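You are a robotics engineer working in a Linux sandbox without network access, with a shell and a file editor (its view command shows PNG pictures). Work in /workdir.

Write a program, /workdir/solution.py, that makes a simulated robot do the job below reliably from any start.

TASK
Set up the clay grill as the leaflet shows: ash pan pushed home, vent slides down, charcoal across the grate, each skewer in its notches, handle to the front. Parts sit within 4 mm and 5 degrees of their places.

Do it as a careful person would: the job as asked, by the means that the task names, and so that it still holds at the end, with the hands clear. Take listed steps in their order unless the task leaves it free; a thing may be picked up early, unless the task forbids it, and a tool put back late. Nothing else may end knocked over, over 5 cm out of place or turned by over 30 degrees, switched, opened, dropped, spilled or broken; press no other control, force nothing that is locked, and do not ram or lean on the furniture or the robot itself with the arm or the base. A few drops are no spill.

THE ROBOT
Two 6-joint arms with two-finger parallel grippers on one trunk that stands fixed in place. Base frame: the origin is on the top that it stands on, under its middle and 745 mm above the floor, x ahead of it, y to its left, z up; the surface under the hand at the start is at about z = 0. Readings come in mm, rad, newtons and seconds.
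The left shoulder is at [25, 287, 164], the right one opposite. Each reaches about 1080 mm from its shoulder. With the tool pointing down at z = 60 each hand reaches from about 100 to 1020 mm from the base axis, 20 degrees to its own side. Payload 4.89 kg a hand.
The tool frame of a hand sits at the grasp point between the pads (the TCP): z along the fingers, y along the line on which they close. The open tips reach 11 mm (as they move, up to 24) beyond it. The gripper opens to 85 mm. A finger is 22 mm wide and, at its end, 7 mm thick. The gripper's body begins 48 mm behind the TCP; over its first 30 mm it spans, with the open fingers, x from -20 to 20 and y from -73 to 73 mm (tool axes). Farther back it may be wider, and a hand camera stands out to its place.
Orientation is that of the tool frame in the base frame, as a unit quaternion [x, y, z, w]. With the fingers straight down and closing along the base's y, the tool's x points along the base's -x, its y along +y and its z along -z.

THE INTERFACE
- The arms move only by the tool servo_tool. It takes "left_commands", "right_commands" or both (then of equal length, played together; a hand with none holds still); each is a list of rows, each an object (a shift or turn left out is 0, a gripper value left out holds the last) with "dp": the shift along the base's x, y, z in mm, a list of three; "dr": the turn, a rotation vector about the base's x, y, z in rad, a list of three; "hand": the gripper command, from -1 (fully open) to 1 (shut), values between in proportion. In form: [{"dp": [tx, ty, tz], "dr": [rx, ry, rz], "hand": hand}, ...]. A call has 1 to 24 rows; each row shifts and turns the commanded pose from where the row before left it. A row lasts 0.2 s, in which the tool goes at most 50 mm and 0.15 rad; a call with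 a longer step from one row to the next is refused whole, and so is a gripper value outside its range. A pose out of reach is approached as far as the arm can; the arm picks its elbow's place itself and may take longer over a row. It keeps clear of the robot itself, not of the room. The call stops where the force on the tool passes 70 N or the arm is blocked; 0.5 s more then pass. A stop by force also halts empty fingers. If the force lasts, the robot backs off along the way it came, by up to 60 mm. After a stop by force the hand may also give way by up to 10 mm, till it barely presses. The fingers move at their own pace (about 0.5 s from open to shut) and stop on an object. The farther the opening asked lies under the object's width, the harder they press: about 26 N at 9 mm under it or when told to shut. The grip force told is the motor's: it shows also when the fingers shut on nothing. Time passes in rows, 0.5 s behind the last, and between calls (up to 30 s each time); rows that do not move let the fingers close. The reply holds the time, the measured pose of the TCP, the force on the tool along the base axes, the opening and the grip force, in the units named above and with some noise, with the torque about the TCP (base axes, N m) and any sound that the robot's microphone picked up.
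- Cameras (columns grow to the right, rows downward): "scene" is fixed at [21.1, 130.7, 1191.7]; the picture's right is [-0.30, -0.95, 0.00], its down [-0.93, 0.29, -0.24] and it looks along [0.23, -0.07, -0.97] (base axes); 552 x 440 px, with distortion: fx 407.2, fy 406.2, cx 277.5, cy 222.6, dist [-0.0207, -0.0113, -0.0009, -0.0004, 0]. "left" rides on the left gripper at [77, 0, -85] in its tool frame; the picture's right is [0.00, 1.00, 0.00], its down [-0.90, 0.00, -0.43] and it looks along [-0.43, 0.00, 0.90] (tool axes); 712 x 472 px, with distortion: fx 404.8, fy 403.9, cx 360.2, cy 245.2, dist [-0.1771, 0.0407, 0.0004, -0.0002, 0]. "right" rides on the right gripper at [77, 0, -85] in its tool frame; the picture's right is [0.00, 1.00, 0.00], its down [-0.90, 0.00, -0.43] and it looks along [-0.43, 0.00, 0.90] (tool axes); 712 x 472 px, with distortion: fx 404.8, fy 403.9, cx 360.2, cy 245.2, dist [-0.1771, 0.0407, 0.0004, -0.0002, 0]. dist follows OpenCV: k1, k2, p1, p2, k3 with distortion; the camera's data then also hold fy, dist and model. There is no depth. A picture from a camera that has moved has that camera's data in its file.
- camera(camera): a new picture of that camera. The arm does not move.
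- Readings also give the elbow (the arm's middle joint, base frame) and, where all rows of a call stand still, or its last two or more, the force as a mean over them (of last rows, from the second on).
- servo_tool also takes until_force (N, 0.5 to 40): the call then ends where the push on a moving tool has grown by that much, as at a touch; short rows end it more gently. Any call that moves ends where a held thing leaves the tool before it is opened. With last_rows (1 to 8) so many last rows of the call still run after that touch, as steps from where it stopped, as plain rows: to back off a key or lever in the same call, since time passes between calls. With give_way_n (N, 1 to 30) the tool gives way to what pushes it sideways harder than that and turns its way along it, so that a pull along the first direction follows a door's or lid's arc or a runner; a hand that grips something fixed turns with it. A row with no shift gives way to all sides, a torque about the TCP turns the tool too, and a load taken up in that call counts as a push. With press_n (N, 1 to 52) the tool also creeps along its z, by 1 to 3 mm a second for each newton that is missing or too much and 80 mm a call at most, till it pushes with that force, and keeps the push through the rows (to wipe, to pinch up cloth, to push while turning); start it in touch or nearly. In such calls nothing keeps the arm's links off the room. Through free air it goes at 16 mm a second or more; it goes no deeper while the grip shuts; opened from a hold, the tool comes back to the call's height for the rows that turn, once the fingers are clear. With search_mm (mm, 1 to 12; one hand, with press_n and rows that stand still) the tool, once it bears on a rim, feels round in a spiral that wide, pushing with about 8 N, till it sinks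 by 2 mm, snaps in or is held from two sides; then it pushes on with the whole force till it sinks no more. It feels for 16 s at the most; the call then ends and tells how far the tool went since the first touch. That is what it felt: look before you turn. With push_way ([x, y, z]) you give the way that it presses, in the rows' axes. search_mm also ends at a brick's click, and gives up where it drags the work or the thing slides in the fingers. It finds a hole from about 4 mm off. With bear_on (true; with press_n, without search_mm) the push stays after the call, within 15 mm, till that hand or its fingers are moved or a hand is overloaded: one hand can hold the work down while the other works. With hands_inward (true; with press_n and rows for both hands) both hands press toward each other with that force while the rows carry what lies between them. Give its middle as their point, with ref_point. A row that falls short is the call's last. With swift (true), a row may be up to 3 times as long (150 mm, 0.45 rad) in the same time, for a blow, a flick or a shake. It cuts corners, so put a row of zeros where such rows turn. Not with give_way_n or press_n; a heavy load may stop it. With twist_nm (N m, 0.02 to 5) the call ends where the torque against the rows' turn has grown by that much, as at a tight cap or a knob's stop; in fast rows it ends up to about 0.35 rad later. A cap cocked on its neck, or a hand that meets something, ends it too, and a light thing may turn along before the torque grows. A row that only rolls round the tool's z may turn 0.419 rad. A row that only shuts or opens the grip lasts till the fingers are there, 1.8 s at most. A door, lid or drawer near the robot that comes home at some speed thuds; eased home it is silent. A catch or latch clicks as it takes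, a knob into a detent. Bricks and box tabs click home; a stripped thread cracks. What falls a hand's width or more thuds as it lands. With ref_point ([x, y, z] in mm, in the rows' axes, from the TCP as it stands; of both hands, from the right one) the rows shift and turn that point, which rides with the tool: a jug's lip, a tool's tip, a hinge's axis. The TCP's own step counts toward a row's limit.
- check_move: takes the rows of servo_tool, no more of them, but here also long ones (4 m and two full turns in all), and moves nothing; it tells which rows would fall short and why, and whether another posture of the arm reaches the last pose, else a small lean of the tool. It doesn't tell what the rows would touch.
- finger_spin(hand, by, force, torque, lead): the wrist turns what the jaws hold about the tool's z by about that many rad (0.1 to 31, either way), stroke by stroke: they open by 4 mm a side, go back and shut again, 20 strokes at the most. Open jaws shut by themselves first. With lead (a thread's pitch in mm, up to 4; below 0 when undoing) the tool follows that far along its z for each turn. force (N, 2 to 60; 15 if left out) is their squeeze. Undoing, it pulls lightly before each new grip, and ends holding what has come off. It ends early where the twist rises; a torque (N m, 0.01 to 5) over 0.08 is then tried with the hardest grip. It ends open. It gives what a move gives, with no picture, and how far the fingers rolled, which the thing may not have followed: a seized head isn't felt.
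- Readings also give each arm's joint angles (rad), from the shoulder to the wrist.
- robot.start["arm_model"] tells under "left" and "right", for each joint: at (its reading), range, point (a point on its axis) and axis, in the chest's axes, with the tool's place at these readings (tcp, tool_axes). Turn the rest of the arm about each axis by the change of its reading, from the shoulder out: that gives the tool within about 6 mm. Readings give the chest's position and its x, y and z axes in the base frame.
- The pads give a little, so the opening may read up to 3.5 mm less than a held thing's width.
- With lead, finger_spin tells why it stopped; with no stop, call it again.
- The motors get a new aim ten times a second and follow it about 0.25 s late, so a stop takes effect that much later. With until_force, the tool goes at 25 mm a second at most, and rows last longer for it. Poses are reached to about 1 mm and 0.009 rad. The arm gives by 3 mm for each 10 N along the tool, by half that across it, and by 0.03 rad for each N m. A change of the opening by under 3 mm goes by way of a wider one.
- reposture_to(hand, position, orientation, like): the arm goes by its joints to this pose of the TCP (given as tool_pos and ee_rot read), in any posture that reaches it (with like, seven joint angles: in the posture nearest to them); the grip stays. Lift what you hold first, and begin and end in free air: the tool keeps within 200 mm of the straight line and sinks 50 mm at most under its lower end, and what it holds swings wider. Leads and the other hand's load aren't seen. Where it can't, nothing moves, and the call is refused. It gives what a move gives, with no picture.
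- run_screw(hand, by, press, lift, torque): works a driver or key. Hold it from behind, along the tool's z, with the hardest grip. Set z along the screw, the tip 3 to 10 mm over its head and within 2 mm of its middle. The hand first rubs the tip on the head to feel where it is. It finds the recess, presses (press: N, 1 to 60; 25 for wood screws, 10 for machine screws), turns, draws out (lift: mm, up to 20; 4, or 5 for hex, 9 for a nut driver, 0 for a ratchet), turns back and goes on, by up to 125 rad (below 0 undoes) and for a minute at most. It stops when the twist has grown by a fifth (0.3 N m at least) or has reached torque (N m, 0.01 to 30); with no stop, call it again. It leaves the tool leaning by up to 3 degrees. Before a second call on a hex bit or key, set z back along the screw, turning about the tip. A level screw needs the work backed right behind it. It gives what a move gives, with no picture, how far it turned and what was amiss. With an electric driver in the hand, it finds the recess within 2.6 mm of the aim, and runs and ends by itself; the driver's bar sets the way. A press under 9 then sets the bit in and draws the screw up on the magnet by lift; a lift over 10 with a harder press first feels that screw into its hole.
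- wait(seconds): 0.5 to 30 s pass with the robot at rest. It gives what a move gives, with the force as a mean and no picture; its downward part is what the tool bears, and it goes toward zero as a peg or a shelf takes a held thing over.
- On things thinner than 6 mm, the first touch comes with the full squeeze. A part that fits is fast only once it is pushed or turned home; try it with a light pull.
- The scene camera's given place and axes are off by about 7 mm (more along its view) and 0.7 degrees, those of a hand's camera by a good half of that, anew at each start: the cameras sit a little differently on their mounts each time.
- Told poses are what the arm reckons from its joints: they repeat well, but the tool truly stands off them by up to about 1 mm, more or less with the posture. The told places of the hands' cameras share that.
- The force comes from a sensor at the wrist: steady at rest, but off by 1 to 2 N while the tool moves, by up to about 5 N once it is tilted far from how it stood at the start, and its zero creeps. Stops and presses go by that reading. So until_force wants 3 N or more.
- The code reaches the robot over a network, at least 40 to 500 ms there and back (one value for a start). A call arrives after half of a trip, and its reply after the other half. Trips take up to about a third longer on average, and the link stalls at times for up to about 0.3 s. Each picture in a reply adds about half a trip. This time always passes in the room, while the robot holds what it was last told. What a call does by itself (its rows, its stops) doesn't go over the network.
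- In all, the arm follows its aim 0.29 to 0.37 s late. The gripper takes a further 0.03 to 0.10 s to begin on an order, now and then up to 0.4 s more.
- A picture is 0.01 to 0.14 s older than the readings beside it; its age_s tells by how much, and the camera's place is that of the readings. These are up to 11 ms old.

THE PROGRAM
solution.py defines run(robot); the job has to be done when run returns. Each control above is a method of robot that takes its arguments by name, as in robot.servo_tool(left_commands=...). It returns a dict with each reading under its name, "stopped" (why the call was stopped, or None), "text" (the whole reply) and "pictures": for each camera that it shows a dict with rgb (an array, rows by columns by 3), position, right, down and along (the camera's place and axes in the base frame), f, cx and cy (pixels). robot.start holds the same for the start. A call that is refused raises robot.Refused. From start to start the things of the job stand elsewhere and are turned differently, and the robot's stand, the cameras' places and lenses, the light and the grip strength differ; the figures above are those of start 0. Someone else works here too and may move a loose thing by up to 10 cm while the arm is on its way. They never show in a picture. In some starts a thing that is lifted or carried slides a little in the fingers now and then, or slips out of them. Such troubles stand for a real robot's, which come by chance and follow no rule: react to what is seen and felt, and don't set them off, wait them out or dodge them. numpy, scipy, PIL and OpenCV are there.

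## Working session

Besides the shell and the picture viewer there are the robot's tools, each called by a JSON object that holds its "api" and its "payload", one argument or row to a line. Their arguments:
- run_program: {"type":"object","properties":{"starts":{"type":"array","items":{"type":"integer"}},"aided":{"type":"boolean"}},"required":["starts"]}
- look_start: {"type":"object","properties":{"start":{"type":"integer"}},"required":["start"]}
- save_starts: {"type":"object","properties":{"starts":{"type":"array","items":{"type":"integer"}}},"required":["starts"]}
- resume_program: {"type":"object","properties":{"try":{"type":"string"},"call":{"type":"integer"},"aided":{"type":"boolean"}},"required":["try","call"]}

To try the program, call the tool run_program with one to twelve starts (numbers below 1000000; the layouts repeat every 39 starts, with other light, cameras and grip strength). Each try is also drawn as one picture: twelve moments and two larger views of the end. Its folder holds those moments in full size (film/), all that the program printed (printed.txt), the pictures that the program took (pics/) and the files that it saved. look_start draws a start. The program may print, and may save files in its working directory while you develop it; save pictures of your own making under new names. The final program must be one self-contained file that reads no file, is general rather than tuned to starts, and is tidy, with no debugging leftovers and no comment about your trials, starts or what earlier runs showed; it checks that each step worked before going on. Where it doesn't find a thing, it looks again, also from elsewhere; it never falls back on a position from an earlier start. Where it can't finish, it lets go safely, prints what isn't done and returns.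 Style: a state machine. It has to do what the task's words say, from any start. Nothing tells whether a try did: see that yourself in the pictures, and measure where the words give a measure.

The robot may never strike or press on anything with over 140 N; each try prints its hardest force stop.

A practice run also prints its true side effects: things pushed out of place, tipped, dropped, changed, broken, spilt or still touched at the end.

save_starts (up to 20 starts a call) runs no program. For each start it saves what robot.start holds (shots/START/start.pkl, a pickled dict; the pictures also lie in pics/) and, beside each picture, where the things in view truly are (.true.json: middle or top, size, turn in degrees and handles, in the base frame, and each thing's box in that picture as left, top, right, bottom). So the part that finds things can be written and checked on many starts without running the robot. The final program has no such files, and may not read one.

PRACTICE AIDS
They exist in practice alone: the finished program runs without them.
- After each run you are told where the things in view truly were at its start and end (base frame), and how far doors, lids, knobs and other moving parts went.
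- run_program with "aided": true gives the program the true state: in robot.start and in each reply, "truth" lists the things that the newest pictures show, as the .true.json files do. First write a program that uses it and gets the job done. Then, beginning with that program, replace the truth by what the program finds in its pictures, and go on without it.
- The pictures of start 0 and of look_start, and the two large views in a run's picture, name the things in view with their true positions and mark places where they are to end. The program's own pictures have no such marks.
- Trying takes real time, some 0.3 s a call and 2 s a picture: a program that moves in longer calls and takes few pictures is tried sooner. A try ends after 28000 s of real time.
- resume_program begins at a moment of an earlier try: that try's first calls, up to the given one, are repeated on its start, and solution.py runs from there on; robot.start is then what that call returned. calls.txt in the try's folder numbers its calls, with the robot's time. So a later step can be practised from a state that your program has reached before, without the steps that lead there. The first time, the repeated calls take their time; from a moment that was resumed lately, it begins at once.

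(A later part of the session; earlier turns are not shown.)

```bash
cd /workdir && cat dev/src/60_workshop.py dev/src/62_plan.py
```

```text
# ------------------------------------------------------------------------------- the workshop

TABLE, MAST = box(1500, 1500, (-60, -3)), box(46, 46, (0, 175)) + box(18, 18, (0, 1200))
PARKS = [np.array([swing, -0.4, 1.6, 1.2, math.pi / 2, 0]) for swing in (-0.6, -1.1, -0.1, 0.3)]


class Workshop:
    """The table with what is known to stand on it, and the two hands, of which one works at a time."""

    def __init__(self, robot):
        self.robot = robot
        self.hands = [Hand(robot, name) for name in ("left", "right")]
        self.things, self.seated = [], {}
        self.grill, self.leaflet = None, None
        self.extent = np.zeros((0, 2))
        self.unknown = box((330, 1500), 1500, (0, 280)) + box((200, 330), 1500, (0, 70))

    def other(self, hand):
        return self.hands[hand is self.hands[0]]

    def all(self, *shapes):
        return [thing for thing in self.things if thing.shape in shapes]

    def loose(self, *shapes):
        """The things of some shapes, or of all, that are neither the grill nor seated in it."""
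        return [thing for thing in (self.all(*shapes) if shapes else self.things)
                if thing is not self.grill and thing not in self.seated.values()]

    def unseat(self, thing):
        self.seated = {name: other for name, other in self.seated.items() if other is not thing}

    def remove(self, thing):
        self.unseat(thing)
        self.things.remove(thing)

    def solid(self, *without):
        """The things that stand in the room, as far as they can hide others."""
        return union(thing.solid() for thing in self.things if thing.shape is not DISH and thing not in without)

    def bed(self, *without):
        """All on which a part may come to lie."""
        return self.solid(self.leaflet, *without) + union(dish.solid() for dish in self.all(DISH))

    def room(self, *without):
        """All that a hand must not meet."""
        return TABLE + MAST + self.unknown + self.solid(*without) + union(dish.solid() for dish in self.all(DISH))

    def fence(self):
        """Bars the table to the left and right of the known things, and the room's corner behind it."""
        points = np.vstack([self.extent] + [thing.balls()[:, :2] for thing in self.things])
        self.extent = np.array([points.min(0), points.max(0)])
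        right, left = self.extent[:, 1] + (-130, 100)
        back = self.leaflet.balls()[:, 0].max() - 30
        self.unknown = (box((330, 1500), (left, 1500), (0, 280)) + box((200, 330), (left, 1500), (0, 70))
                        + box((330, 1500), (-1500, right), (0, 100)) + box((200, 330), (-1500, right), (0, 70))
                        + box((back, 1500), (-1500, self.grill.pose[1, 3] - 420), (0, 1500)))

    def base(self, goal):
        """The frame in which a goal is given: the table's, the grill's, or that of the part which bears it."""
        if not goal.name:
            return np.eye(4)
        pose, yaw = self.seated.get(goal.on, self.grill).pose, yaw_of(self.grill.pose)
        return standing(*pose[:2, 3], yaw + wrapped(2 * (yaw_of(pose) - yaw)) / 2)

    def in_slot(self, thing):
        return thing.shape is PAN and self.grill.solid().gap(thing.balls()) < -4

    def follow_grill(self, views, spread, cover=Solid(), far=0):
        """Fits the grill anew by its rim or the frame on it, and with it all that is seated in it.

        It is sought as far as given from its old place. Returns the support of the fit.
        """
        crown = self.seated.get("rim frame", self.grill)
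        copy = Placed(crown.shape, crown.pose)
        ticks = range(-far, far + 1, 35)
        starts = [shift(x, y) @ crown.pose for x in ticks for y in ticks if far]
        fit = refit(views, copy, self.solid(crown) + cover, spread_of(spread, spread / 2), spread_of(10, 7), starts)
        if fit.share > 0.7:
            change = copy.pose @ inverse(crown.pose)
            for thing in (self.grill, *self.seated.values()):
                thing.pose = change @ thing.pose
        return fit

    def ground(self, pose):
        """The height of what lies under a place: the dish's floor or the table."""
        point = np.array([[*pose[:2, 3], 2.0]])
        return 5.0 * any(dish.solid().distance(point)[0] < 0 for dish in self.all(DISH))

    def space(self, hand, other_joints=None):
        other = self.other(hand)
        other_balls = other.balls(other.joints if other_joints is None else other_joints)
        load = hand.load.balls() if hand.load else None
        return Space(hand.arm, self.room(), other_balls, [min(hand.gap, FULL_GAP)], load)

    def travel(self, hand, pose):
        """Takes a hand to a pose past the other arm as it stands. Returns whether there was a way."""
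        space = self.space(hand)
        legs = space.route(hand.aim, pose) if space.clearance(pose) >= 1 else None
        for leg in legs or ():
            hand.move(leg)
        return legs is not None

    def parks(self, hand, poses=()):
        """The joint angles at which a hand can wait while the other is at some poses, the best first."""
        for joints in PARKS:
            if Space(self.other(hand).arm, Solid(), hand.balls(joints), [FULL_GAP]).least(poses, 2) >= 2:
                yield joints

    def park(self, hand, joints):
        return hand.is_at(joints) or self.travel(hand, hand.arm.tool(joints))

    def retire(self, hand):
        return any(self.park(hand, joints) for joints in PARKS[:2])

    def reach(self, hand, pose, then=()):
        """Takes a hand to a pose, with the other arm clear of it and of the poses to follow.

        Returns whether there was a way.
        """
        other = self.other(hand)
        for joints in sorted(self.parks(other, [pose, *then]), key=other.is_at, reverse=True):
            if self.space(hand, joints).clearance(pose) < 1:
                continue
            parked = self.park(other, joints) or self.retire(hand) and self.park(other, joints)
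            if parked and self.travel(hand, pose):
                return True
        return False

    def look(self, hand):
        picture = self.robot.camera(camera=hand.name)["pictures"][hand.name]
        arms = union(each.arm.solid(each.joints) for each in self.hands) + MAST
        return View(picture, hand.pose[:3, 3], hand.mount, hand.gap, arms)

    def look_from(self, hand, poses):
        """A view from the first of some tool poses that a hand can reach, as a list of one or none."""
        for pose in poses:
            if self.space(hand, PARKS[1]).clearance(pose) > MARGIN and self.reach(hand, pose):
                return [self.look(hand)]
        return []

    def look_down(self, hand, x, y, height):
        """A view of the table from above a spot or, near the arm's column, from a little farther out."""
        spot = np.array([x, y, 0.0])
        out = unit(spot - hand.arm.base * (1, 1, 0))
        return self.look_from(hand, [station(spot + height * Z + far * out, spot, heading)
                                     for heading in (0, 0.8, -0.8) for far in (0, 50, 100, 150)])

    def look_at(self, hand, target, offset):
        """A view of a target from an offset, with the hand turned as little as may be."""
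        now = math.atan2(-hand.aim[1, 0], -hand.aim[0, 0])
        headings = sorted(np.arange(8) * math.pi / 4, key=lambda way: abs(wrapped(way - now)))
        return self.look_from(hand, [station(target + scale * np.asarray(offset), target, heading)
                                     for scale in (1, 1.3) for heading in headings])

    def look_near(self, target, offsets):
        """Such views by whichever hand can take them, the one that is nearer first."""
        views = []
        for offset in offsets:
            first, second = sorted(self.hands, key=lambda hand: math.dist(hand.pose[:3, 3], target))
            views += self.look_at(first, target, offset) or self.look_at(second, target, offset)
        return views


# ------------------------------------------------------------------------------ grips and goals

Grip = namedtuple("Grip", "tool width opening cost")
Goal = namedtuple("Goal", "name shape place entries seen_from push short on", defaults=(None, 5.0, 3.5, None))
Plan = namedtuple("Plan", "cost thing hand grip goal poses")
STANDOFF, LIFT = 70.0, 22.0
SIDESTEPS = [(0, 0)] + [far * turn(Z, way * math.pi / 4)[:2, 0] for far in (12, 28) for way in range(8)]


def grips_at(shape, tip, yaw, pitches, width, best=0, cost=0.0, roll=0, spare=(22, 10)):
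    """Grips whose lowest finger corner is at a point; the pitch turns them about the closing line.

    With yaw 0 they close along y, the camera on the side of -x, and a pitch above 0 leans the
    hand toward +x. A grip costs more the less the camera sees of the part in it.
    """
    grips = []
    for pitch, extra in itertools.product(pitches, spare):
        lean, opening = pitch * DEG, min(width + extra, FULL_GAP)
        corner = 4 + 7 * (math.cos(lean) + abs(math.sin(lean)))
        tool = (shift(*tip) @ turn(Z, yaw * DEG) @ turn(X, roll * DEG) @ shift(z=corner) @ turn(Y, lean)
                @ DOWN @ shift(z=11 - tip_reach(width)))
        if shape.solid.gap(moved_balls(tool, hand_balls(opening))) > 1.5:
            price = cost + abs(pitch - best) / 10 + 2 * (extra != spare[0])
            grips += [Grip(spin @ tool, width, opening, price) for spin in shape.turns]
    return grips


def slide_grips():
    """Grips on the tab, by which the slide can go in, and on the plate, by which it can be set elsewhere."""
    grips = []
    for z, cost in ((8, 0), (19, 2)):
        grips += grips_at(SLIDE, (7, 0, z), 0, (-15, -8, 0, 10, 20, 25, 30, 35), 10, 25, cost, spare=(18, 10))
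        grips += grips_at(SLIDE, (7, 0, z), 180, (-30, -20, -10, 0, 8, 15), 10, -15, cost + 3, spare=(18, 10))
    for y, yaw in itertools.product((-18, 18), (-90, 90)):
        grips += grips_at(SLIDE, (-13.5, y, 22), yaw, (-20, 0, 20), 3, cost=6, spare=(14,))
    return grips


def skewer_grips(shape):
    """Grips on the stick: best deep on the handle, else where it is free."""
    grips = []
    for (y, far), (z, shallow) in itertools.product(((-80, 0), (-93, 2), (-56, 3), (57, 4)), ((-8, 0), (-4.5, 4))):
        yaw, cost = math.copysign(90, y), far + shallow
        grips += grips_at(shape, (0, y, z), yaw, (0, 10, 20, 30), 4, best=20, cost=cost, spare=(18, 11))
        grips += grips_at(shape, (0, y, z), yaw, (-30, -15), 4, cost=cost + 3, spare=(14,))
        grips += grips_at(shape, (0, y, z), -yaw, (-15, 0, 15), 4, cost=cost + 4, spare=(14,))
    return grips


def meatball_grips():
    """Grips across two of the balls. They are soft, and would not bear the full squeeze that a thin stick gets."""
    return [grip for y, yaw, (z, cost) in itertools.product((-13, 13), (-90, 90), ((-9, 0), (-5.5, 1)))
            for grip in grips_at(MEATBALL, (0, y, z), yaw, (-30, -15, 0, 15, 30), 26, cost=cost + 2 * (y * yaw < 0),
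                                 spare=(16, 9))]


GRIPS = {
    PAN: grips_at(PAN, (0, -62, 3), -90, (-10, 0, 10, 18, 22, 26, 30, 35, 40), 7.6, best=30)
    + grips_at(PAN, (0, -62, 3), 90, (-30, -22, -15, -8, 0, 10), 7.6, best=-20, cost=3),
    SLIDE: slide_grips(),
    GRATE: grips_at(GRATE, (0, 0, 8), 90, (-50, -40, -30, -20, -10, 0, 10, 20, 30, 40, 50), 70, spare=(15,)),
    LOG: grips_at(LOG, (0, 0, -5.5), 90, (-20, -10, 0, 10, 20, 30), 41)
    + grips_at(LOG, (0, 0, -13), 90, (-45, -30, -15, 0, 15, 30, 45), 41)
    + [grip for roll in (-30, 30)
       for grip in grips_at(LOG, (0, 0, -1), 90, (-20, 0, 20), 35.6, cost=3, roll=roll, spare=(10,))],
    FRAME: [grip for side in (-1, 1)
            for grip in grips_at(FRAME, (-24 * side, -60.5, 3.5), 90 - 90 * side, (0,), 22)],
    BAR: [grip for x, cost in ((-22, 0), (22, 1), (-44, 3), (44, 4))
          for grip in grips_at(BAR, (x, 0, 2.5), 0, (-20, 0, 12, 24, 34), 12, 5, cost, spare=(18, 10))],
    DUMPLING: skewer_grips(DUMPLING),
    LEEK: skewer_grips(LEEK),
    MEATBALL: meatball_grips(),
}


# The shut fingers beside the leaflet's left or right edge, half way up.
PUSH_GAP = 10.0
PUSHES = {side: grips_at(LEAFLET, (side * (223.5 + PUSH_GAP), -1, 125), 90, (-15, 0, -30), 0, spare=(0,))
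          for side in (-1, 1)}


def from_above(height):
    return [[shift(z=height), shift()]]


def slide_goal(name, side):
    entries = [[shift(8 * side, 0, 54), shift(z=46), shift()]]
    return Goal(name, SLIDE, standing(140.5 * side, 0, (1 - side) * math.pi / 2, 30), entries, (120 * side, 0, 200))


def pan_entry(side):
    """The slot is hardly wider than the pan: one corner goes in first and rests on its wall, then the other."""
    corner = (72, -8, 5), (72, 7, 5), (77, 7, 5), (77, 8, 0)
    return [*(standing(side * x, depth - 67.5, side * yaw * DEG, 5) @ shift(-75 * side, -47.3)
              for x, depth, yaw in corner), shift(0, -95, 5), shift(0, -25, 2), shift(z=1.5)]


# The leaflet's steps in order. Places are in the grill's frame: x to the right from its front, y back.
GOALS = [
    Goal("ash pan", PAN, shift(0, -24.7, 26), [pan_entry(-1), pan_entry(1)], (0, -120, 200), push=6),
    slide_goal("right vent slide", 1),
    slide_goal("left vent slide", -1),
    Goal("grate", GRATE, shift(z=58), from_above(74), (60, 25, 220)),
    *(Goal(name + " log", LOG, shift(x, 0, 81.8), from_above(70), (-x or 70, 0, 200), short=7)
      for name, x in (("left", -66), ("right", 66), ("middle", 0))),
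    Goal("rim frame", FRAME, shift(z=103), from_above(30), (70, 90, 220), short=10.3),
    *(Goal(name + " bar", BAR, shift(0, y, 119), from_above(28), (0, -2 * y, 200), short=5.5, on="rim frame")
      for name, y in (("back", 55), ("front", -55))),
    *(Goal(shape.name, shape, shift(x, 0, 130), from_above(30), (-1.6 * x or 100, 0, 190), push=3.5, short=5)
      for shape, x in zip(SKEWERS, (-66, 0, 66))),
]

# Where nothing loose may stand while a part goes in, in the grill's frame.
LANES = {PAN: box(92, (-250, -68), (22, 130)), SLIDE: doubled(box((125, 178), 40, (24, 130)))}


def entry_poses(goal, base):
    """The part's poses from the first point of its entry to its place."""
    return [base @ step @ goal.place for step in goal.entries[0]]


def fits(gap, grip):
    """Whether the fingers' gap is that of a grip on its thing."""
    return max(grip.width - 3.5, 1) < gap < grip.width + 2


def release_gap(grip):
    return min(grip.width + 5, FULL_GAP)


def backed(tool, distance=STANDOFF):
    return tool @ shift(z=-distance)


def lift_off(arm, solid, thing, grip):
    """The tool poses on which a thing comes clear: straight up or, under an overhang, aside first; or None."""
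    tool, skin = thing.pose @ grip.tool, moved_balls(thing.pose, thing.shape.skin)
    space = Space(arm, solid, None, [grip.width], moved_balls(inverse(tool), skin))
    best, most = None, -2.5
    for x, y in SIDESTEPS:
        rise = next((z for z in np.arange(LIFT, 120, 10) if solid.gap(moved_balls(shift(x, y, z), skin)) > 8), LIFT)
        way = [step @ tool for step in (shift(z=4), shift(x, y, 4), shift(x, y, rise))]
        room = space.least(stepwise(way, 4), most)
        if room > most + 0.5:
            best, most = way, room
        if most > 2:
            break
    return best


def pick_room(arm, solid, thing, grip):
    """The free room of a grip on a thing, and the tool poses that belong to it."""
    tool = thing.pose @ grip.tool
    poses = [tool, backed(tool, 15), backed(tool, 40), shift(z=LIFT) @ tool, backed(tool)]
    room = Space(arm, solid, None, (grip.width, grip.opening)).least(poses[:4])
    if room > 0:
        room = min(room, Space(arm, solid + thing.solid(), None, (FULL_GAP,)).clearance(poses[4]))
    return room, poses


def place_room(arm, solid, loose, grip, goal, base):
    """The free room for a grip on the way into a goal; the part itself only minds loose things."""
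    parts = entry_poses(goal, base)
    parts[-1] = shift(z=goal.short - 1 if goal.name and goal.short > 5 else 0) @ parts[-1]
    way = stepwise(parts, 35)[::-1]
    poses = [part @ grip.tool for part in way] + [backed(parts[-1] @ grip.tool)]
    room = Space(arm, solid, None, (grip.width, release_gap(grip))).least(poses, -3.0)
    return min(room, *(loose.gap(moved_balls(part, goal.shape.balls)) for part in way)), poses


def crowding(room):
    """The cost of having little room."""
    return 12 / (1 + room)


class Planner:
    """Chooses the part, the hand and the grip for a goal, or a move that makes it possible."""

    def __init__(self, shop):
        self.shop = shop
        self.failures = Counter()

    def shun(self, plan):
        """Makes a grip that has failed dearer."""
        self.failures[plan.hand, id(plan.grip)] += 1

    def grips(self, shape):
        """Each hand with each grip on a shape, and what that costs in itself."""
        return [(grip.cost + 3 * self.failures[hand, id(grip)], hand, grip)
                for hand, grip in itertools.product(self.shop.hands, GRIPS[shape])]

    def bother(self, hand, poses):
        """The cost of keeping the other arm clear while a hand goes through some poses; None where it can't be."""
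        joints = next(self.shop.parks(self.shop.other(hand), [poses[0], *poses[-2:]]), None)
        return None if joints is None else 4 * (joints[0] > PARKS[0][0])

    def takes(self, thing, grips, *without):
        """Those of some grips by which a thing can be taken where it stands, with their poses."""
        solid = self.shop.room(thing, *without)
        for cost, hand, grip in grips:
            room, poses = pick_room(hand.arm, solid, thing, grip)
            if room > 1.5 and (bother := self.bother(hand, poses)) is not None:
                blind = solid.crossed(moved(poses[2], CAMERA_MOUNT[:3, 3]), poses[0][None, :3, 3])[0]
                yield cost + crowding(room) + bother + 3 * blind, hand, grip, poses

    def puts(self, thing, hand, grip, goal, *without):
        """The ways in which a grip can bring a thing to a goal: cost, turned goal and poses."""
        shop = self.shop
        solid, base = shop.room(thing, *without), shop.base(goal)
        loose = MAST + union(other.solid() for other in shop.loose() if other not in (thing, *without))
        for spin, entry in itertools.product(thing.shape.turns, goal.entries):
            turned = goal._replace(place=goal.place @ spin, entries=[entry])
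            room, poses = place_room(hand.arm, solid, loose, grip, turned, base)
            if room > 0.5 and (bother := self.bother(hand, poses)) is not None:
                yield crowding(room) + bother, turned, poses

    def plans(self, thing, takes, goal):
        for cost, hand, grip, first in takes:
            for more, turned, second in self.puts(thing, hand, grip, goal):
                swing = np.abs(hand.arm.solve(first[0]) - hand.arm.solve(second[0])).max()
                yield Plan(cost + more + swing / 4, thing, hand, grip, turned, first)

    def cheapest(self, plans):
        """The cheapest plan for which there is a way to carry the thing."""
        for plan in sorted(plans, key=lambda plan: plan.cost)[:12]:
            arm, solid = plan.hand.arm, self.shop.room(plan.thing)
            load = moved_balls(inverse(plan.grip.tool), plan.thing.shape.balls)
            hover = entry_poses(plan.goal, self.shop.base(plan.goal))[0] @ plan.grip.tool
            if self.shop.in_slot(plan.thing):
                return plan
            lift = lift_off(arm, solid, plan.thing, plan.grip)
            if lift and Space(arm, solid, None, [plan.grip.width], load).route(lift[-1], hover):
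                return plan
        return None

    def direct(self, things, goal):
        return self.cheapest(plan for thing in things
                             for plan in self.plans(thing, self.takes(thing, self.grips(thing.shape)), goal))

    def spots(self, thing, near):
        """Goals on free places of the table, the nearest first."""
        shop, shape = self.shop, thing.shape
        lanes = union(lane for part, lane in LANES.items() if part is not shape and shop.loose(part))
        taken = (shop.solid(thing) + union(dish.solid() for dish in shop.all(DISH)) + MAST + shop.unknown
                 + lanes.at(shop.grill.pose))
        (x0, y0), (x1, y1) = (200, shop.extent[0, 1]), shop.extent[1] - (60, 0)
        points = itertools.product(np.arange(x0, x1, 40), np.arange(y0, y1, 40))
        for x, y in sorted(points, key=lambda point: math.dist(point, near[:2])):
            for yaw in np.arange(0, 360 // len(shape.turns), 30) * DEG:
                pose = standing(x, y, yaw, shape.height)
                balls = moved_balls(pose, shape.balls)
                inside = ((balls[:, :2] > (x0, y0)) & (balls[:, :2] < (x1, y1))).all()
                if inside and taken.gap(balls) > 20:
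                    yield Goal(None, shape, pose, from_above(25), short=10)

    def detour(self, thing, takes, goal=None):
        """A plan that sets a thing down where it is out of the way, or from where it can go to a goal."""
        takes = sorted(takes, key=lambda take: take[0])
        seating = sorted((cost + more, hand.name, id(grip), hand, grip)
                         for cost, hand, grip in (self.grips(thing.shape) if goal else ())
                         for more, *_ in self.puts(thing, hand, grip, goal))
        seating = [(cost, hand, grip) for cost, _, _, hand, grip in seating]
        if not takes or goal and not seating:
            return None
        found = []
        for spot in self.spots(thing, thing.pose[:3, 3]):
            later = next(self.takes(Placed(thing.shape, spot.place), seating or self.grips(thing.shape), thing), None)
            plan = later and next(self.plans(thing, takes, spot), None)
            if plan:
                found.append(plan._replace(cost=plan.cost + later[0]))
            if len(found) == 25:
                break
        return self.cheapest(found)

    def blockers(self, thing, goal):
        """The loose things without which a thing could be taken and brought to its goal."""
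        shop, grips = self.shop, self.grips(thing.shape)
        others = [other for other in shop.loose() if other is not thing and other.shape in GRIPS]
        places = thing.pose[:3, 3], entry_poses(goal, shop.grill.pose)[0][:3, 3]
        others.sort(key=lambda other: min(math.dist(other.pose[:3, 3], place) for place in places))

        def works(without):
            return any(self.takes(thing, grips, *without)) and any(
                any(self.puts(thing, hand, grip, goal, *without)) for _, hand, grip in grips)

        if not works(others):
            return []
        for other in others[::-1]:
            if works([each for each in others if each is not other]):
                others.remove(other)
        return others

    def push_needed(self):
        """The side from which the leaflet has to be pushed to leave the ash pan's lane, and how far."""
        grill, leaflet = self.shop.grill, self.shop.leaflet
        side = math.copysign(1, moved(inverse(leaflet.pose), grill.pose[:3, 3])[0])
        lane = LANES[PAN].at(inverse(leaflet.pose) @ grill.pose)
        return side, next((far for far in range(0, 60, 3)
                           if lane.gap(moved_balls(shift(-side * far), LEAFLET.balls)) > 0), 60)

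    def next_move(self, goal):
        """The plan that brings a goal nearer: straight in, by way of a new grip, or after clearing the way."""
        things = self.shop.loose(goal.shape)
        places = [(self.shop.grill.pose @ each.place)[:2, 3] for each in GOALS if each.shape is goal.shape]
        things = [thing for thing in things
                  if any(math.dist(thing.pose[:2, 3], place) < 70 for place in places)] or things
        plan = self.direct(things, goal)
        for thing in things:
            plan = plan or self.detour(thing, self.takes(thing, self.grips(thing.shape)), goal)
        for thing in things:
            for other in () if plan else self.blockers(thing, goal):
                plan = plan or self.detour(other, self.takes(other, self.grips(other.shape)))
        return plan

    def set_down(self, plan):
        """A plan that brings the thing in the hand to a free place on the table."""
        hand, thing = plan.hand, plan.thing
        grip = plan.grip._replace(tool=inverse(hand.load.pose))
        for spot in self.spots(thing, hand.pose[:3, 3]):
            for _, goal, poses in self.puts(thing, hand, grip, spot):
                if self.shop.space(hand, PARKS[1]).route(hand.aim, poses[-2]):
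                    return plan._replace(goal=goal)
        return None
```

```bash
cd /workdir && cat dev/src/70_job.py
```

```text
# -------------------------------------------------------------------------- the state machine

PARTS = Counter([FRAME, PAN, GRATE, LOG, LOG, LOG, BAR, BAR, DISH, *SKEWERS, SLIDE, SLIDE])
WHOLE_TABLE = (0, 820), (-880, 680)
SURVEY = [(520, 30), (230, 30), (230, 330), (520, 330)], [(520, -570), (230, -570), (230, -270), (520, -270)]
ALL_ROUND = (0, 0, 420), (-100, 0, 320), (50, 87, 320), (50, -87, 320)
HELD_FAST = np.array([0.8, 0.5, 0.2, 0.15 * DEG, 0.25 * DEG, 0.4 * DEG])
HELD_SLID = np.array([3.5, 0.8, 3.5, 0.4 * DEG, 4.5 * DEG, 1.0 * DEG])
SLIPS = [turn(Y, tip * DEG) @ shift(z=sink) for tip in (0, -9, 9, -20, 20) for sink in (0, 7)]
JOLTS = [shift(x, y, z) for x, y in ((0, 0), (8, 0), (-8, 0), (0, 8), (0, -8)) for z in (0, 9)]
PROBES = (0, 0), (0, 0), (1.3, 0), (-1.3, 0), (0, 1.3), (0, -1.3)
LONGEST_PUSH = 42.0
PATIENCE = 30


def around(point, reach):
    return (point[0] - reach, point[0] + reach), (point[1] - reach, point[1] + reach)


class Job:
    """Each state is a method that does one thing, checks it and returns the next state."""

    def __init__(self, robot):
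        self.robot = robot
        self.shop = Workshop(robot)
        self.planner = Planner(self.shop)
        self.views, self.leads, self.suspects, self.lookouts = [], [], [], []
        self.plan, self.tries, self.setbacks, self.pushed = None, 0, 0, 0.0
        self.rejected, self.doubts = Counter(), []
        self.surveyed = self.reviewed = False

    def run(self):
        state = self.survey
        while state:
            try:
                state = state()
            except (Setback, self.robot.Refused) as trouble:
                print("Setback:", trouble)
                self.setbacks += 1
                if self.setbacks > PATIENCE + 3:
                    break
                state = self.recover
        undone = [goal.name for goal in GOALS if goal.name not in self.shop.seated or goal.name in self.doubts]
        print("Not done: " + ", ".join(undone) if undone else "The grill is set up.")

    # ---- getting to know the table

    def survey(self):
        """Pictures the whole table from above."""
        shop = self.shop
        self.views = [view for hand, spots in zip(shop.hands, SURVEY) for spot in spots
                      for view in shop.look_down(hand, *spot, 480)]
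        if not all(self.views_of(hand) for hand in shop.hands):
            raise Setback("a hand finds no way over the table")
        return self.find_grill

    def views_of(self, hand):
        return [view for view in self.views if view.mount is hand.mount]

    def find_grill(self):
        """Finds the two tall things, so that the hands can come lower."""
        shop = self.shop
        for hand in shop.hands:
            calibrate_by_pads(self.views_of(hand))
        shop.things = []
        area = WHOLE_TABLE
        for shape in (GRILL, LEAFLET):
            found = likely_places(self.views, shape, area, shop.solid(), 1)
            if not found:
                raise Setback(f"the {shape.name} is not to be seen")
            shop.things.append(Placed(shape, found[0][1]))
            x, y = found[0][1][:2, 3]
            area = (x - 150, x + 450), (y - 550, y + 600)
        shop.grill, shop.leaflet = shop.things
        shop.fence()
        return self.calibrate

    def calibrate(self):
        """Learns how each camera sits on its hand, from close views of the grill's rim."""
        shop, views = self.shop, list(self.views)
        for hand in shop.hands[::-1]:
            top, close = shop.grill.pose[:3, 3] + 115 * Z, []
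            for heading, height in ((-1.3, 240), (0, 190), (1.3, 240)):
                way = np.array([math.cos(heading), math.sin(heading), 0])
                poses = [station(top - 40 * way + (height + more) * Z, top + 45 * way, heading) for more in (0, 60)]
                close += shop.look_from(hand, poses)
            if calibrate_by_grill(self.views_of(hand) + close, shop.grill) < 0.7:
                raise Setback("the grill is not where it was seen")
            views += close
        locate(views, shop.leaflet, shop.grill.solid(), spread_of(3, 1))
        return self.find_front

    def find_front(self):
        """Tells the grill's front from its back by the seal over the slot."""
        shop, grill = self.shop, self.shop.grill
        if grill.pose[0, 1] < 0:
            grill.pose = grill.pose @ turn(Z, math.pi)
        front = front_shown(self.views, grill.pose)
        for far in (130, 190):
            if front is None:
                views = shop.look_near(moved(grill.pose, SEAL), [260 * Z - far * grill.pose[:3, 1]])
                front = front_shown(views, grill.pose)
        if front is None:
            raise Setback("the grill's near side is not to be seen")
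        if not front:
            grill.pose = grill.pose @ turn(Z, math.pi)
        return self.find_parts

    def missing(self):
        return PARTS - Counter(thing.shape for thing in self.shop.things)

    def search(self, views, area):
        """Adds those of the missing parts to what is known that some views show standing in an area."""
        shop, middle = self.shop, self.shop.grill.pose[1, 3]
        area = np.clip(area, [[0], [middle - 640]], [[850], [middle + 600]])
        for shape, count in self.missing().items() if views else ():
            shop.things += find_standing(views, shape, area, shop.solid(), count, shop.ground)

    def plan_sweep(self):
        """Lists the spots from above which the cameras see all of the table, ever more closely."""
        middle = self.shop.grill.pose[1, 3]
        self.lookouts = [(hand, x, middle + hand.arm.side * far, height)
                         for height in (480, 400, 330) for hand in self.shop.hands
                         for far in np.arange(0.3 * height, 560, 0.6 * height)
                         for x in np.arange(220, 700, 0.55 * height)]

    def find_parts(self):
        """Looks for the parts in the survey's views, together and one by one."""
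        self.search(self.views, around(self.shop.grill.pose[:2, 3], 700))
        for view in self.views:
            self.search([view], around(view.eye(), 300))
        self.surveyed = True
        self.plan_sweep()
        return self.take_stock

    def take_stock(self):
        """Where a part is missing, looks first where it was lost and then all over the table."""
        self.leads = [lead for lead in self.leads if lead.shape in self.missing()]
        if self.leads:
            return self.inspect
        if self.suspects:
            return self.second_look
        if self.lookouts and set(self.missing()) - {DISH}:
            return self.sweep
        self.shop.fence()
        return self.choose

    def sweep(self):
        for view in self.shop.look_down(*self.lookouts.pop(0)):
            self.search([view], around(view.eye(), 300))
        return self.take_stock

    def lose(self, thing):
        if thing in self.shop.things:
            self.shop.remove(thing)
        self.leads.append(thing)
        self.plan_sweep()

    def inspect(self):
        """Looks from all round at the place where a part was lost, and at what it may have struck."""
        shop, lead = self.shop, self.leads.pop()
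        spot = lead.pose[:3, 3] * (1, 1, 0)
        views, area = shop.look_near(spot, ALL_ROUND), around(spot, 220)
        shop.follow_grill(views, 2)
        self.search(views, area)
        for shape in self.missing() if views else ():
            shop.things += self.hunt(views, shape, area, lead)
        self.recheck(views, spot)
        return self.take_stock

    def hunt(self, views, shape, area, lead):
        """A part that has come to lie on others or is stuck on its way in, as a list of one or none."""
        shop = self.shop
        solid, bed = shop.solid(), shop.bed()
        seeds = [pose for level in (0, 64, 118) for _, pose in likely_places(views, shape, area, solid, 3, level, 0.3)]
        starts = [(settled(shape, seed, bed), bed) for seed in seeds + [lead.pose]]
        for goal in GOALS:
            if goal.shape is shape and goal.name not in shop.seated:
                entry = entry_poses(goal, shop.base(goal))
                starts += [(pose, shop.bed(shop.grill, *shop.all(FRAME))) for pose in stepwise(entry, 10)]
        found = []
        for start, obstacle in starts:
            thing = Placed(shape, start)
            fit = locate(views, thing, solid, spread_of(4, 5, 2.5, 2.5))
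            if fit.share > SURE and thing.sunk(obstacle + TABLE) < 3:
                found.append((fit.balance(), thing))
        return [max(found, key=lambda pair: pair[0])[1]] if found else []

    def recheck(self, views, spot):
        """Measures the loose parts near a spot anew, and notes the seated ones that seem out of place."""
        shop = self.shop
        for thing in shop.loose(*GRIPS):
            if thing.solid().distance(spot[None])[0] < 150:
                self.measure(views, thing, shop.solid(thing), 2.5)
        for goal in GOALS:
            if goal.name in shop.seated and goal.name not in self.doubts:
                thing = shop.seated[goal.name]
                copy = Placed(thing.shape, thing.pose)
                share, seen = self.gauge(views, copy, shop.solid(thing))
                if seen > 8 and (share < 0.65 or self.flaw(copy, goal, 1.2)):
                    self.suspects.append((goal, copy.pose))

    def second_look(self):
        """Looks closely at a seated part that seemed out of place; it counts as loose if that is borne out."""
        shop, (goal, seemed) = self.shop, self.suspects.pop(0)
        thing = shop.seated.get(goal.name)
        if thing:
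            offsets = [(shop.grill.pose @ turn(Z, way))[:3, :3] @ goal.seen_from for way in (-0.6, 0.6)]
            views, copy = shop.look_near(thing.pose[:3, 3], offsets), Placed(thing.shape, thing.pose)
            share, seen = self.gauge(views, copy, shop.solid(thing))
            if seen > 30 and share < 0.55:
                self.lose(thing)
            elif share > SURE and self.flaw(copy, goal, 1.2) and apart(copy.pose, seemed)[0] < 3:
                print("Moved:", self.flaw(copy, goal))
                thing.pose = copy.pose
                shop.unseat(thing)
        return self.take_stock

    # ---- putting one part in its place

    def choose(self):
        """Plans the next move toward the leaflet's first open step."""
        shop = self.shop
        goal = next((goal for goal in GOALS if goal.name not in shop.seated), None)
        if goal is None:
            return self.finish if self.reviewed else self.review
        if goal.shape is PAN and self.pushed < LONGEST_PUSH and self.planner.push_needed()[1]:
            return self.make_room
        place = (shop.base(goal) @ goal.place)[:3, 3]
        almost = [thing for thing in shop.loose(goal.shape) if math.dist(thing.pose[:3, 3], place) < 12]
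        if almost and not self.flaw(almost[0], goal):
            shop.seated[goal.name] = almost[0]
            return self.choose
        self.plan = None if almost and self.rejected[goal.name] > 3 else self.planner.next_move(goal)
        self.tries, self.reviewed = 0, False
        if self.plan:
            return self.approach
        if almost:
            shop.seated[goal.name] = almost[0]
            self.doubts.append(goal.name)
            return self.choose
        print(f"There is no way to bring the {goal.name} to its place." if shop.loose(goal.shape)
              else f"The {goal.name} is not to be seen.")
        return self.finish

    def make_room(self):
        """Pushes the leaflet a little to the side, where it stands in the ash pan's way."""
        shop, leaflet = self.shop, self.shop.leaflet
        side, far = self.planner.push_needed()
        far = min(far + 4, LONGEST_PUSH - self.pushed)
        self.pushed += far
        edge = moved(leaflet.pose, (side * 210, 0, 130))
        hands = sorted(shop.hands, key=lambda hand: math.dist(hand.arm.base, edge))
        for hand, push in itertools.product(hands, PUSHES[side]):
            start, end = (leaflet.pose @ shift(-side * way) @ push.tool for way in (0, PUSH_GAP + far))
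            if Space(hand.arm, shop.room(leaflet), None, [0]).least([start, end]) < 5:
                continue
            if shop.reach(hand, shift(z=80) @ start, [start, end]):
                hand.set_gap(0)
                hand.feel_to([start], 15, "the leaflet's edge")
                hand.follow([end], step=3, until_force=8)
                leaflet.pose = leaflet.pose @ shift(-side * max(0, apart(start, hand.pose)[0] - PUSH_GAP))
                hand.move([start, shift(z=80) @ start], step=15)
                hand.set_gap(FULL_GAP)
                views = shop.look_near(edge, [leaflet.pose[:3, :3] @ (0, far, 300) for far in (-60, -200)])
                locate(views, leaflet, shop.solid(leaflet), spread_of(3, 2))
                break
        return self.choose

    def measure(self, views, thing, solid, sideways):
        """Fits a loose thing anew. Where the newest view doesn't bear it out, it is lost."""
        tilted = thing.pose[2, 2] < 0.9999
        locate(views, thing, solid, spread_of(sideways, sideways * (40 / thing.shape.radius + 0.12), 0.3 + tilted, tilted))
        share, seen = support(views[-1:], thing, solid)
        if seen > 20 and share < 0.55:
            self.lose(thing)
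        return thing in self.shop.things

    def approach(self):
        """Brings the hand before the thing and measures it anew, from afar and from close by."""
        shop, (_, thing, hand, grip, _, poses) = self.shop, self.plan
        hand.set_gap(FULL_GAP)
        if not any(shop.reach(hand, backed(thing.pose @ grip.tool, distance), poses)
                   for distance in (STANDOFF + 0.7 * thing.shape.radius, STANDOFF)):
            raise Setback(f"there is no way to the {thing.shape.name}")
        views = [shop.look(hand)]
        if self.measure(views, thing, shop.solid(thing), 2.5):
            hand.set_gap(grip.opening)
            hand.move([backed(thing.pose @ grip.tool, 34)])
            if self.measure(views + [shop.look(hand)], thing, shop.solid(thing), 1.25):
                return self.grip
        raise Setback(f"the {thing.shape.name} is not where it was seen")

    def grip(self):
        """Takes hold of the thing and lifts it clear."""
        shop, (_, thing, hand, grip, *_) = self.shop, self.plan
        tool = thing.pose @ grip.tool
        lift = lift_off(hand.arm, shop.room(thing), thing, grip)
        if not lift and not shop.in_slot(thing):
            raise Setback(f"the {thing.shape.name} lies under something")
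        hand.feel_to([backed(tool, 28), tool], 5, "the " + thing.shape.name)
        if thing.shape is MEATBALL:
            hand.pinch(grip.width)
        else:
            hand.set_gap(0)
        if not hand.holds() or not fits(hand.gap, grip):
            self.lose(thing)
            raise Setback(f"the fingers read {hand.gap} mm on the {thing.shape.name}")
        hand.load = Placed(thing.shape, inverse(hand.aim) @ thing.pose, held=True)
        shop.remove(thing)
        if shop.in_slot(thing):
            self.withdraw()
        else:
            hand.move(lift, step=10)
        return self.carry

    def entry(self):
        """The tool poses that take the held part along its entry."""
        hand, goal = self.plan.hand, self.plan.goal
        return [pose @ inverse(hand.load.pose) for pose in entry_poses(goal, self.shop.base(goal))]

    def withdraw(self):
        """Takes the held part back along its entry, from where it has got to."""
        hand, entry = self.plan.hand, self.entry()
        way = stepwise(entry, 6)[:-1]
        passed = np.argmin([apart(pose, hand.pose)[0] for pose in way])
        hand.move(way[:max(passed, 1)][::-1], step=12)

    def carry(self):
        if not self.shop.reach(self.plan.hand, self.entry()[0], self.entry()):
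            raise Setback(f"there is no way to carry the {self.plan.goal.shape.name}")
        return self.align if self.plan.goal.name else self.seat

    def align(self):
        """Measures the part in the hand and the grill under it, until the part stands true before its entry."""
        shop, (_, thing, hand, grip, goal, _) = self.shop, self.plan
        for _ in range(3):
            views, believed = [shop.look(hand)], hand.load.pose
            starts = [slip @ believed for slip in SLIPS]
            if not fits(hand.gap, grip) or refit(views, hand.load, shop.solid(), HELD_FAST, HELD_SLID, starts).share < 0.6:
                hand.load.pose = believed
                raise Setback(f"the {thing.shape.name} is no longer held as it was taken")
            shop.follow_grill(views, 0.6, hand.load.solid().at(hand.pose))
            held = grip._replace(tool=inverse(hand.load.pose))
            if place_room(hand.arm, shop.room(), MAST, held, goal, shop.base(goal))[0] < -3:
                raise Setback(f"the {thing.shape.name} has slid too far in the fingers")
            distance, angle = apart(hand.aim, self.entry()[0])
            hand.move(self.entry()[:1], step=8, spin=0.05)
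            if distance < 2.5 and angle < 2 * DEG:
                break
        return self.seat

    def seat(self):
        """Moves the part along its entry until it meets something, which should be its place.

        The move ends sooner where the fingers' knuckles would shove the grill.
        """
        shop, (_, thing, hand, grip, goal, _) = self.shop, self.plan
        probe = shift(*shop.base(goal)[:3, :2] @ PROBES[self.tries])
        *way, home = [probe @ pose for pose in self.entry()]
        inward = unit(home[:3, 3] - way[-1][:3, 3])
        near, beyond = (shift(*depth * inward) @ home for depth in (-goal.short - 6, 3.5))
        end = next((pose for pose in straight(beyond, near, 0.5)
                    if shop.grill.solid().gap(moved_balls(pose, bulk_of(hand_balls(grip.width)))) > 1.2), near)
        if not hand.follow([*way, near], step=4, until_force=goal.push):
            hand.follow([end], step=1.5, until_force=goal.push)
        if not hand.holds():
            raise Setback(f"the {thing.shape.name} has left the fingers")
        short = (home[:3, 3] - hand.pose[:3, 3]) @ inward
        if short < goal.short or not goal.name:
            return self.release
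        self.tries += 1
        self.withdraw()
        if self.tries == len(PROBES):
            raise Setback(f"the {thing.shape.name} stays {short:.0f} mm short of its place")
        return self.align

    def release(self):
        """Lets go of the part and draws the hand back."""
        shop, (_, thing, hand, grip, goal, _) = self.shop, self.plan
        thing.pose = shop.base(goal) @ goal.place
        hand.load = None
        shop.things.append(thing)
        hand.set_gap(release_gap(grip))
        hand.move([backed(hand.aim, 25)], step=8)
        hand.move([backed(hand.aim, STANDOFF - 25)])
        hand.set_gap(FULL_GAP)
        return self.verify if goal.name else self.sight_grill

    def verify(self):
        """Looks from two sides whether the part sits in its place; else it counts as loose again."""
        shop, (_, thing, hand, _, goal, _) = self.shop, self.plan
        views = [shop.look(hand)]
        views += shop.look_at(hand, thing.pose[:3, 3], shop.grill.pose[:3, :3] @ goal.seen_from)
        grill = shop.follow_grill(views, 3)
        thing.pose = shop.base(goal) @ goal.place
        if grill.seen > 60 and grill.share < 0.5 or self.gauge(views, thing, shop.solid(thing)).share < 0.6:
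            self.lose(thing)
            raise Setback(f"the {goal.name} is not seen in its place")
        if self.flaw(thing, goal):
            self.rejected[goal.name] += 1
            raise Setback(self.flaw(thing, goal))
        shop.seated[goal.name] = thing
        return self.choose

    def gauge(self, views, thing, solid):
        """Fits a part that should sit where it is believed to, but may stand proud or askew."""
        starts = [jolt @ thing.pose for jolt in JOLTS]
        return refit(views, thing, solid, spread_of(1.2, 1, 0.3, 0.2), spread_of(3, 3, 3, 2), starts)

    def flaw(self, thing, goal, lenience=1.0):
        """How far a part is off its place, in words; None where it sits well."""
        place = self.shop.base(goal) @ goal.place
        step, spin = min((difference(place, thing.pose @ spin) for spin in thing.shape.turns),
                         key=lambda pair: np.linalg.norm(pair[1]))
        angle = np.linalg.norm(spin) / DEG
        if max(math.hypot(*step[:2]) / 3.2, abs(step[2]) / 3.5, angle / 4) > lenience:
            return f"the {goal.name} lies {np.linalg.norm(step):.0f} mm and {angle:.0f} degrees off its place"
        return None

    def review(self):
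        """Looks over the finished grill once more."""
        shop = self.shop
        spot = shop.grill.pose[:3, 3] + 60 * Z
        views = shop.look_near(spot, ALL_ROUND[1:])
        shop.follow_grill(views, 2)
        self.recheck(views, spot)
        self.reviewed = True
        return self.take_stock

    # ---- after a setback

    def recover(self):
        """Sets down what a hand still holds, or frees the hand and looks again."""
        shop = self.shop
        reply = self.robot.wait(seconds=1)
        for hand in shop.hands:
            hand.read(reply)
            hand.aim = hand.pose
        if self.plan:
            self.planner.shun(self.plan)
            hand = self.plan.hand
            if hand.load and hand.holds():
                plan = self.planner.set_down(self.plan) if self.setbacks < PATIENCE else None
                self.plan, self.tries = plan or self.plan, 0
                return self.carry if plan else self.let_go
        return self.free_hand

    def let_go(self):
        """Lowers what a hand holds until it rests on something."""
        hand = self.plan.hand
        lowest = moved(hand.pose @ hand.load.pose, hand.load.shape.balls[:, :3])[:, 2].min()
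        hand.follow([shift(z=-lowest - 3) @ hand.aim], step=4, until_force=4)
        return self.free_hand

    def free_hand(self):
        """Opens the working hand and draws it back from the things."""
        if self.plan:
            (_, thing, hand, grip, *_), self.plan = self.plan, None
            if hand.load:
                thing.pose, hand.load = hand.pose @ hand.load.pose, None
                self.lose(thing)
            if hand.gap < release_gap(grip):
                hand.set_gap(release_gap(grip))
            if self.shop.space(hand).clearance(backed(hand.aim)) > self.shop.space(hand).clearance(hand.aim):
                hand.follow([backed(hand.aim)], step=15)
            hand.set_gap(FULL_GAP)
        if self.setbacks >= PATIENCE:
            return self.finish
        return self.sight_grill if self.surveyed else self.survey

    def sight_grill(self):
        """Makes sure of the grill's place, for it may have been shifted."""
        shop = self.shop
        views = shop.look_near(shop.grill.pose[:3, 3], [(0, 0, 420)])
        shop.follow_grill(views, 3, far=105)
        return self.take_stock

    def finish(self):
        """Takes both hands out of the way."""
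        for hand in self.shop.hands:
            self.shop.retire(hand)
        return None


def run(robot):
    Job(robot).run()
```

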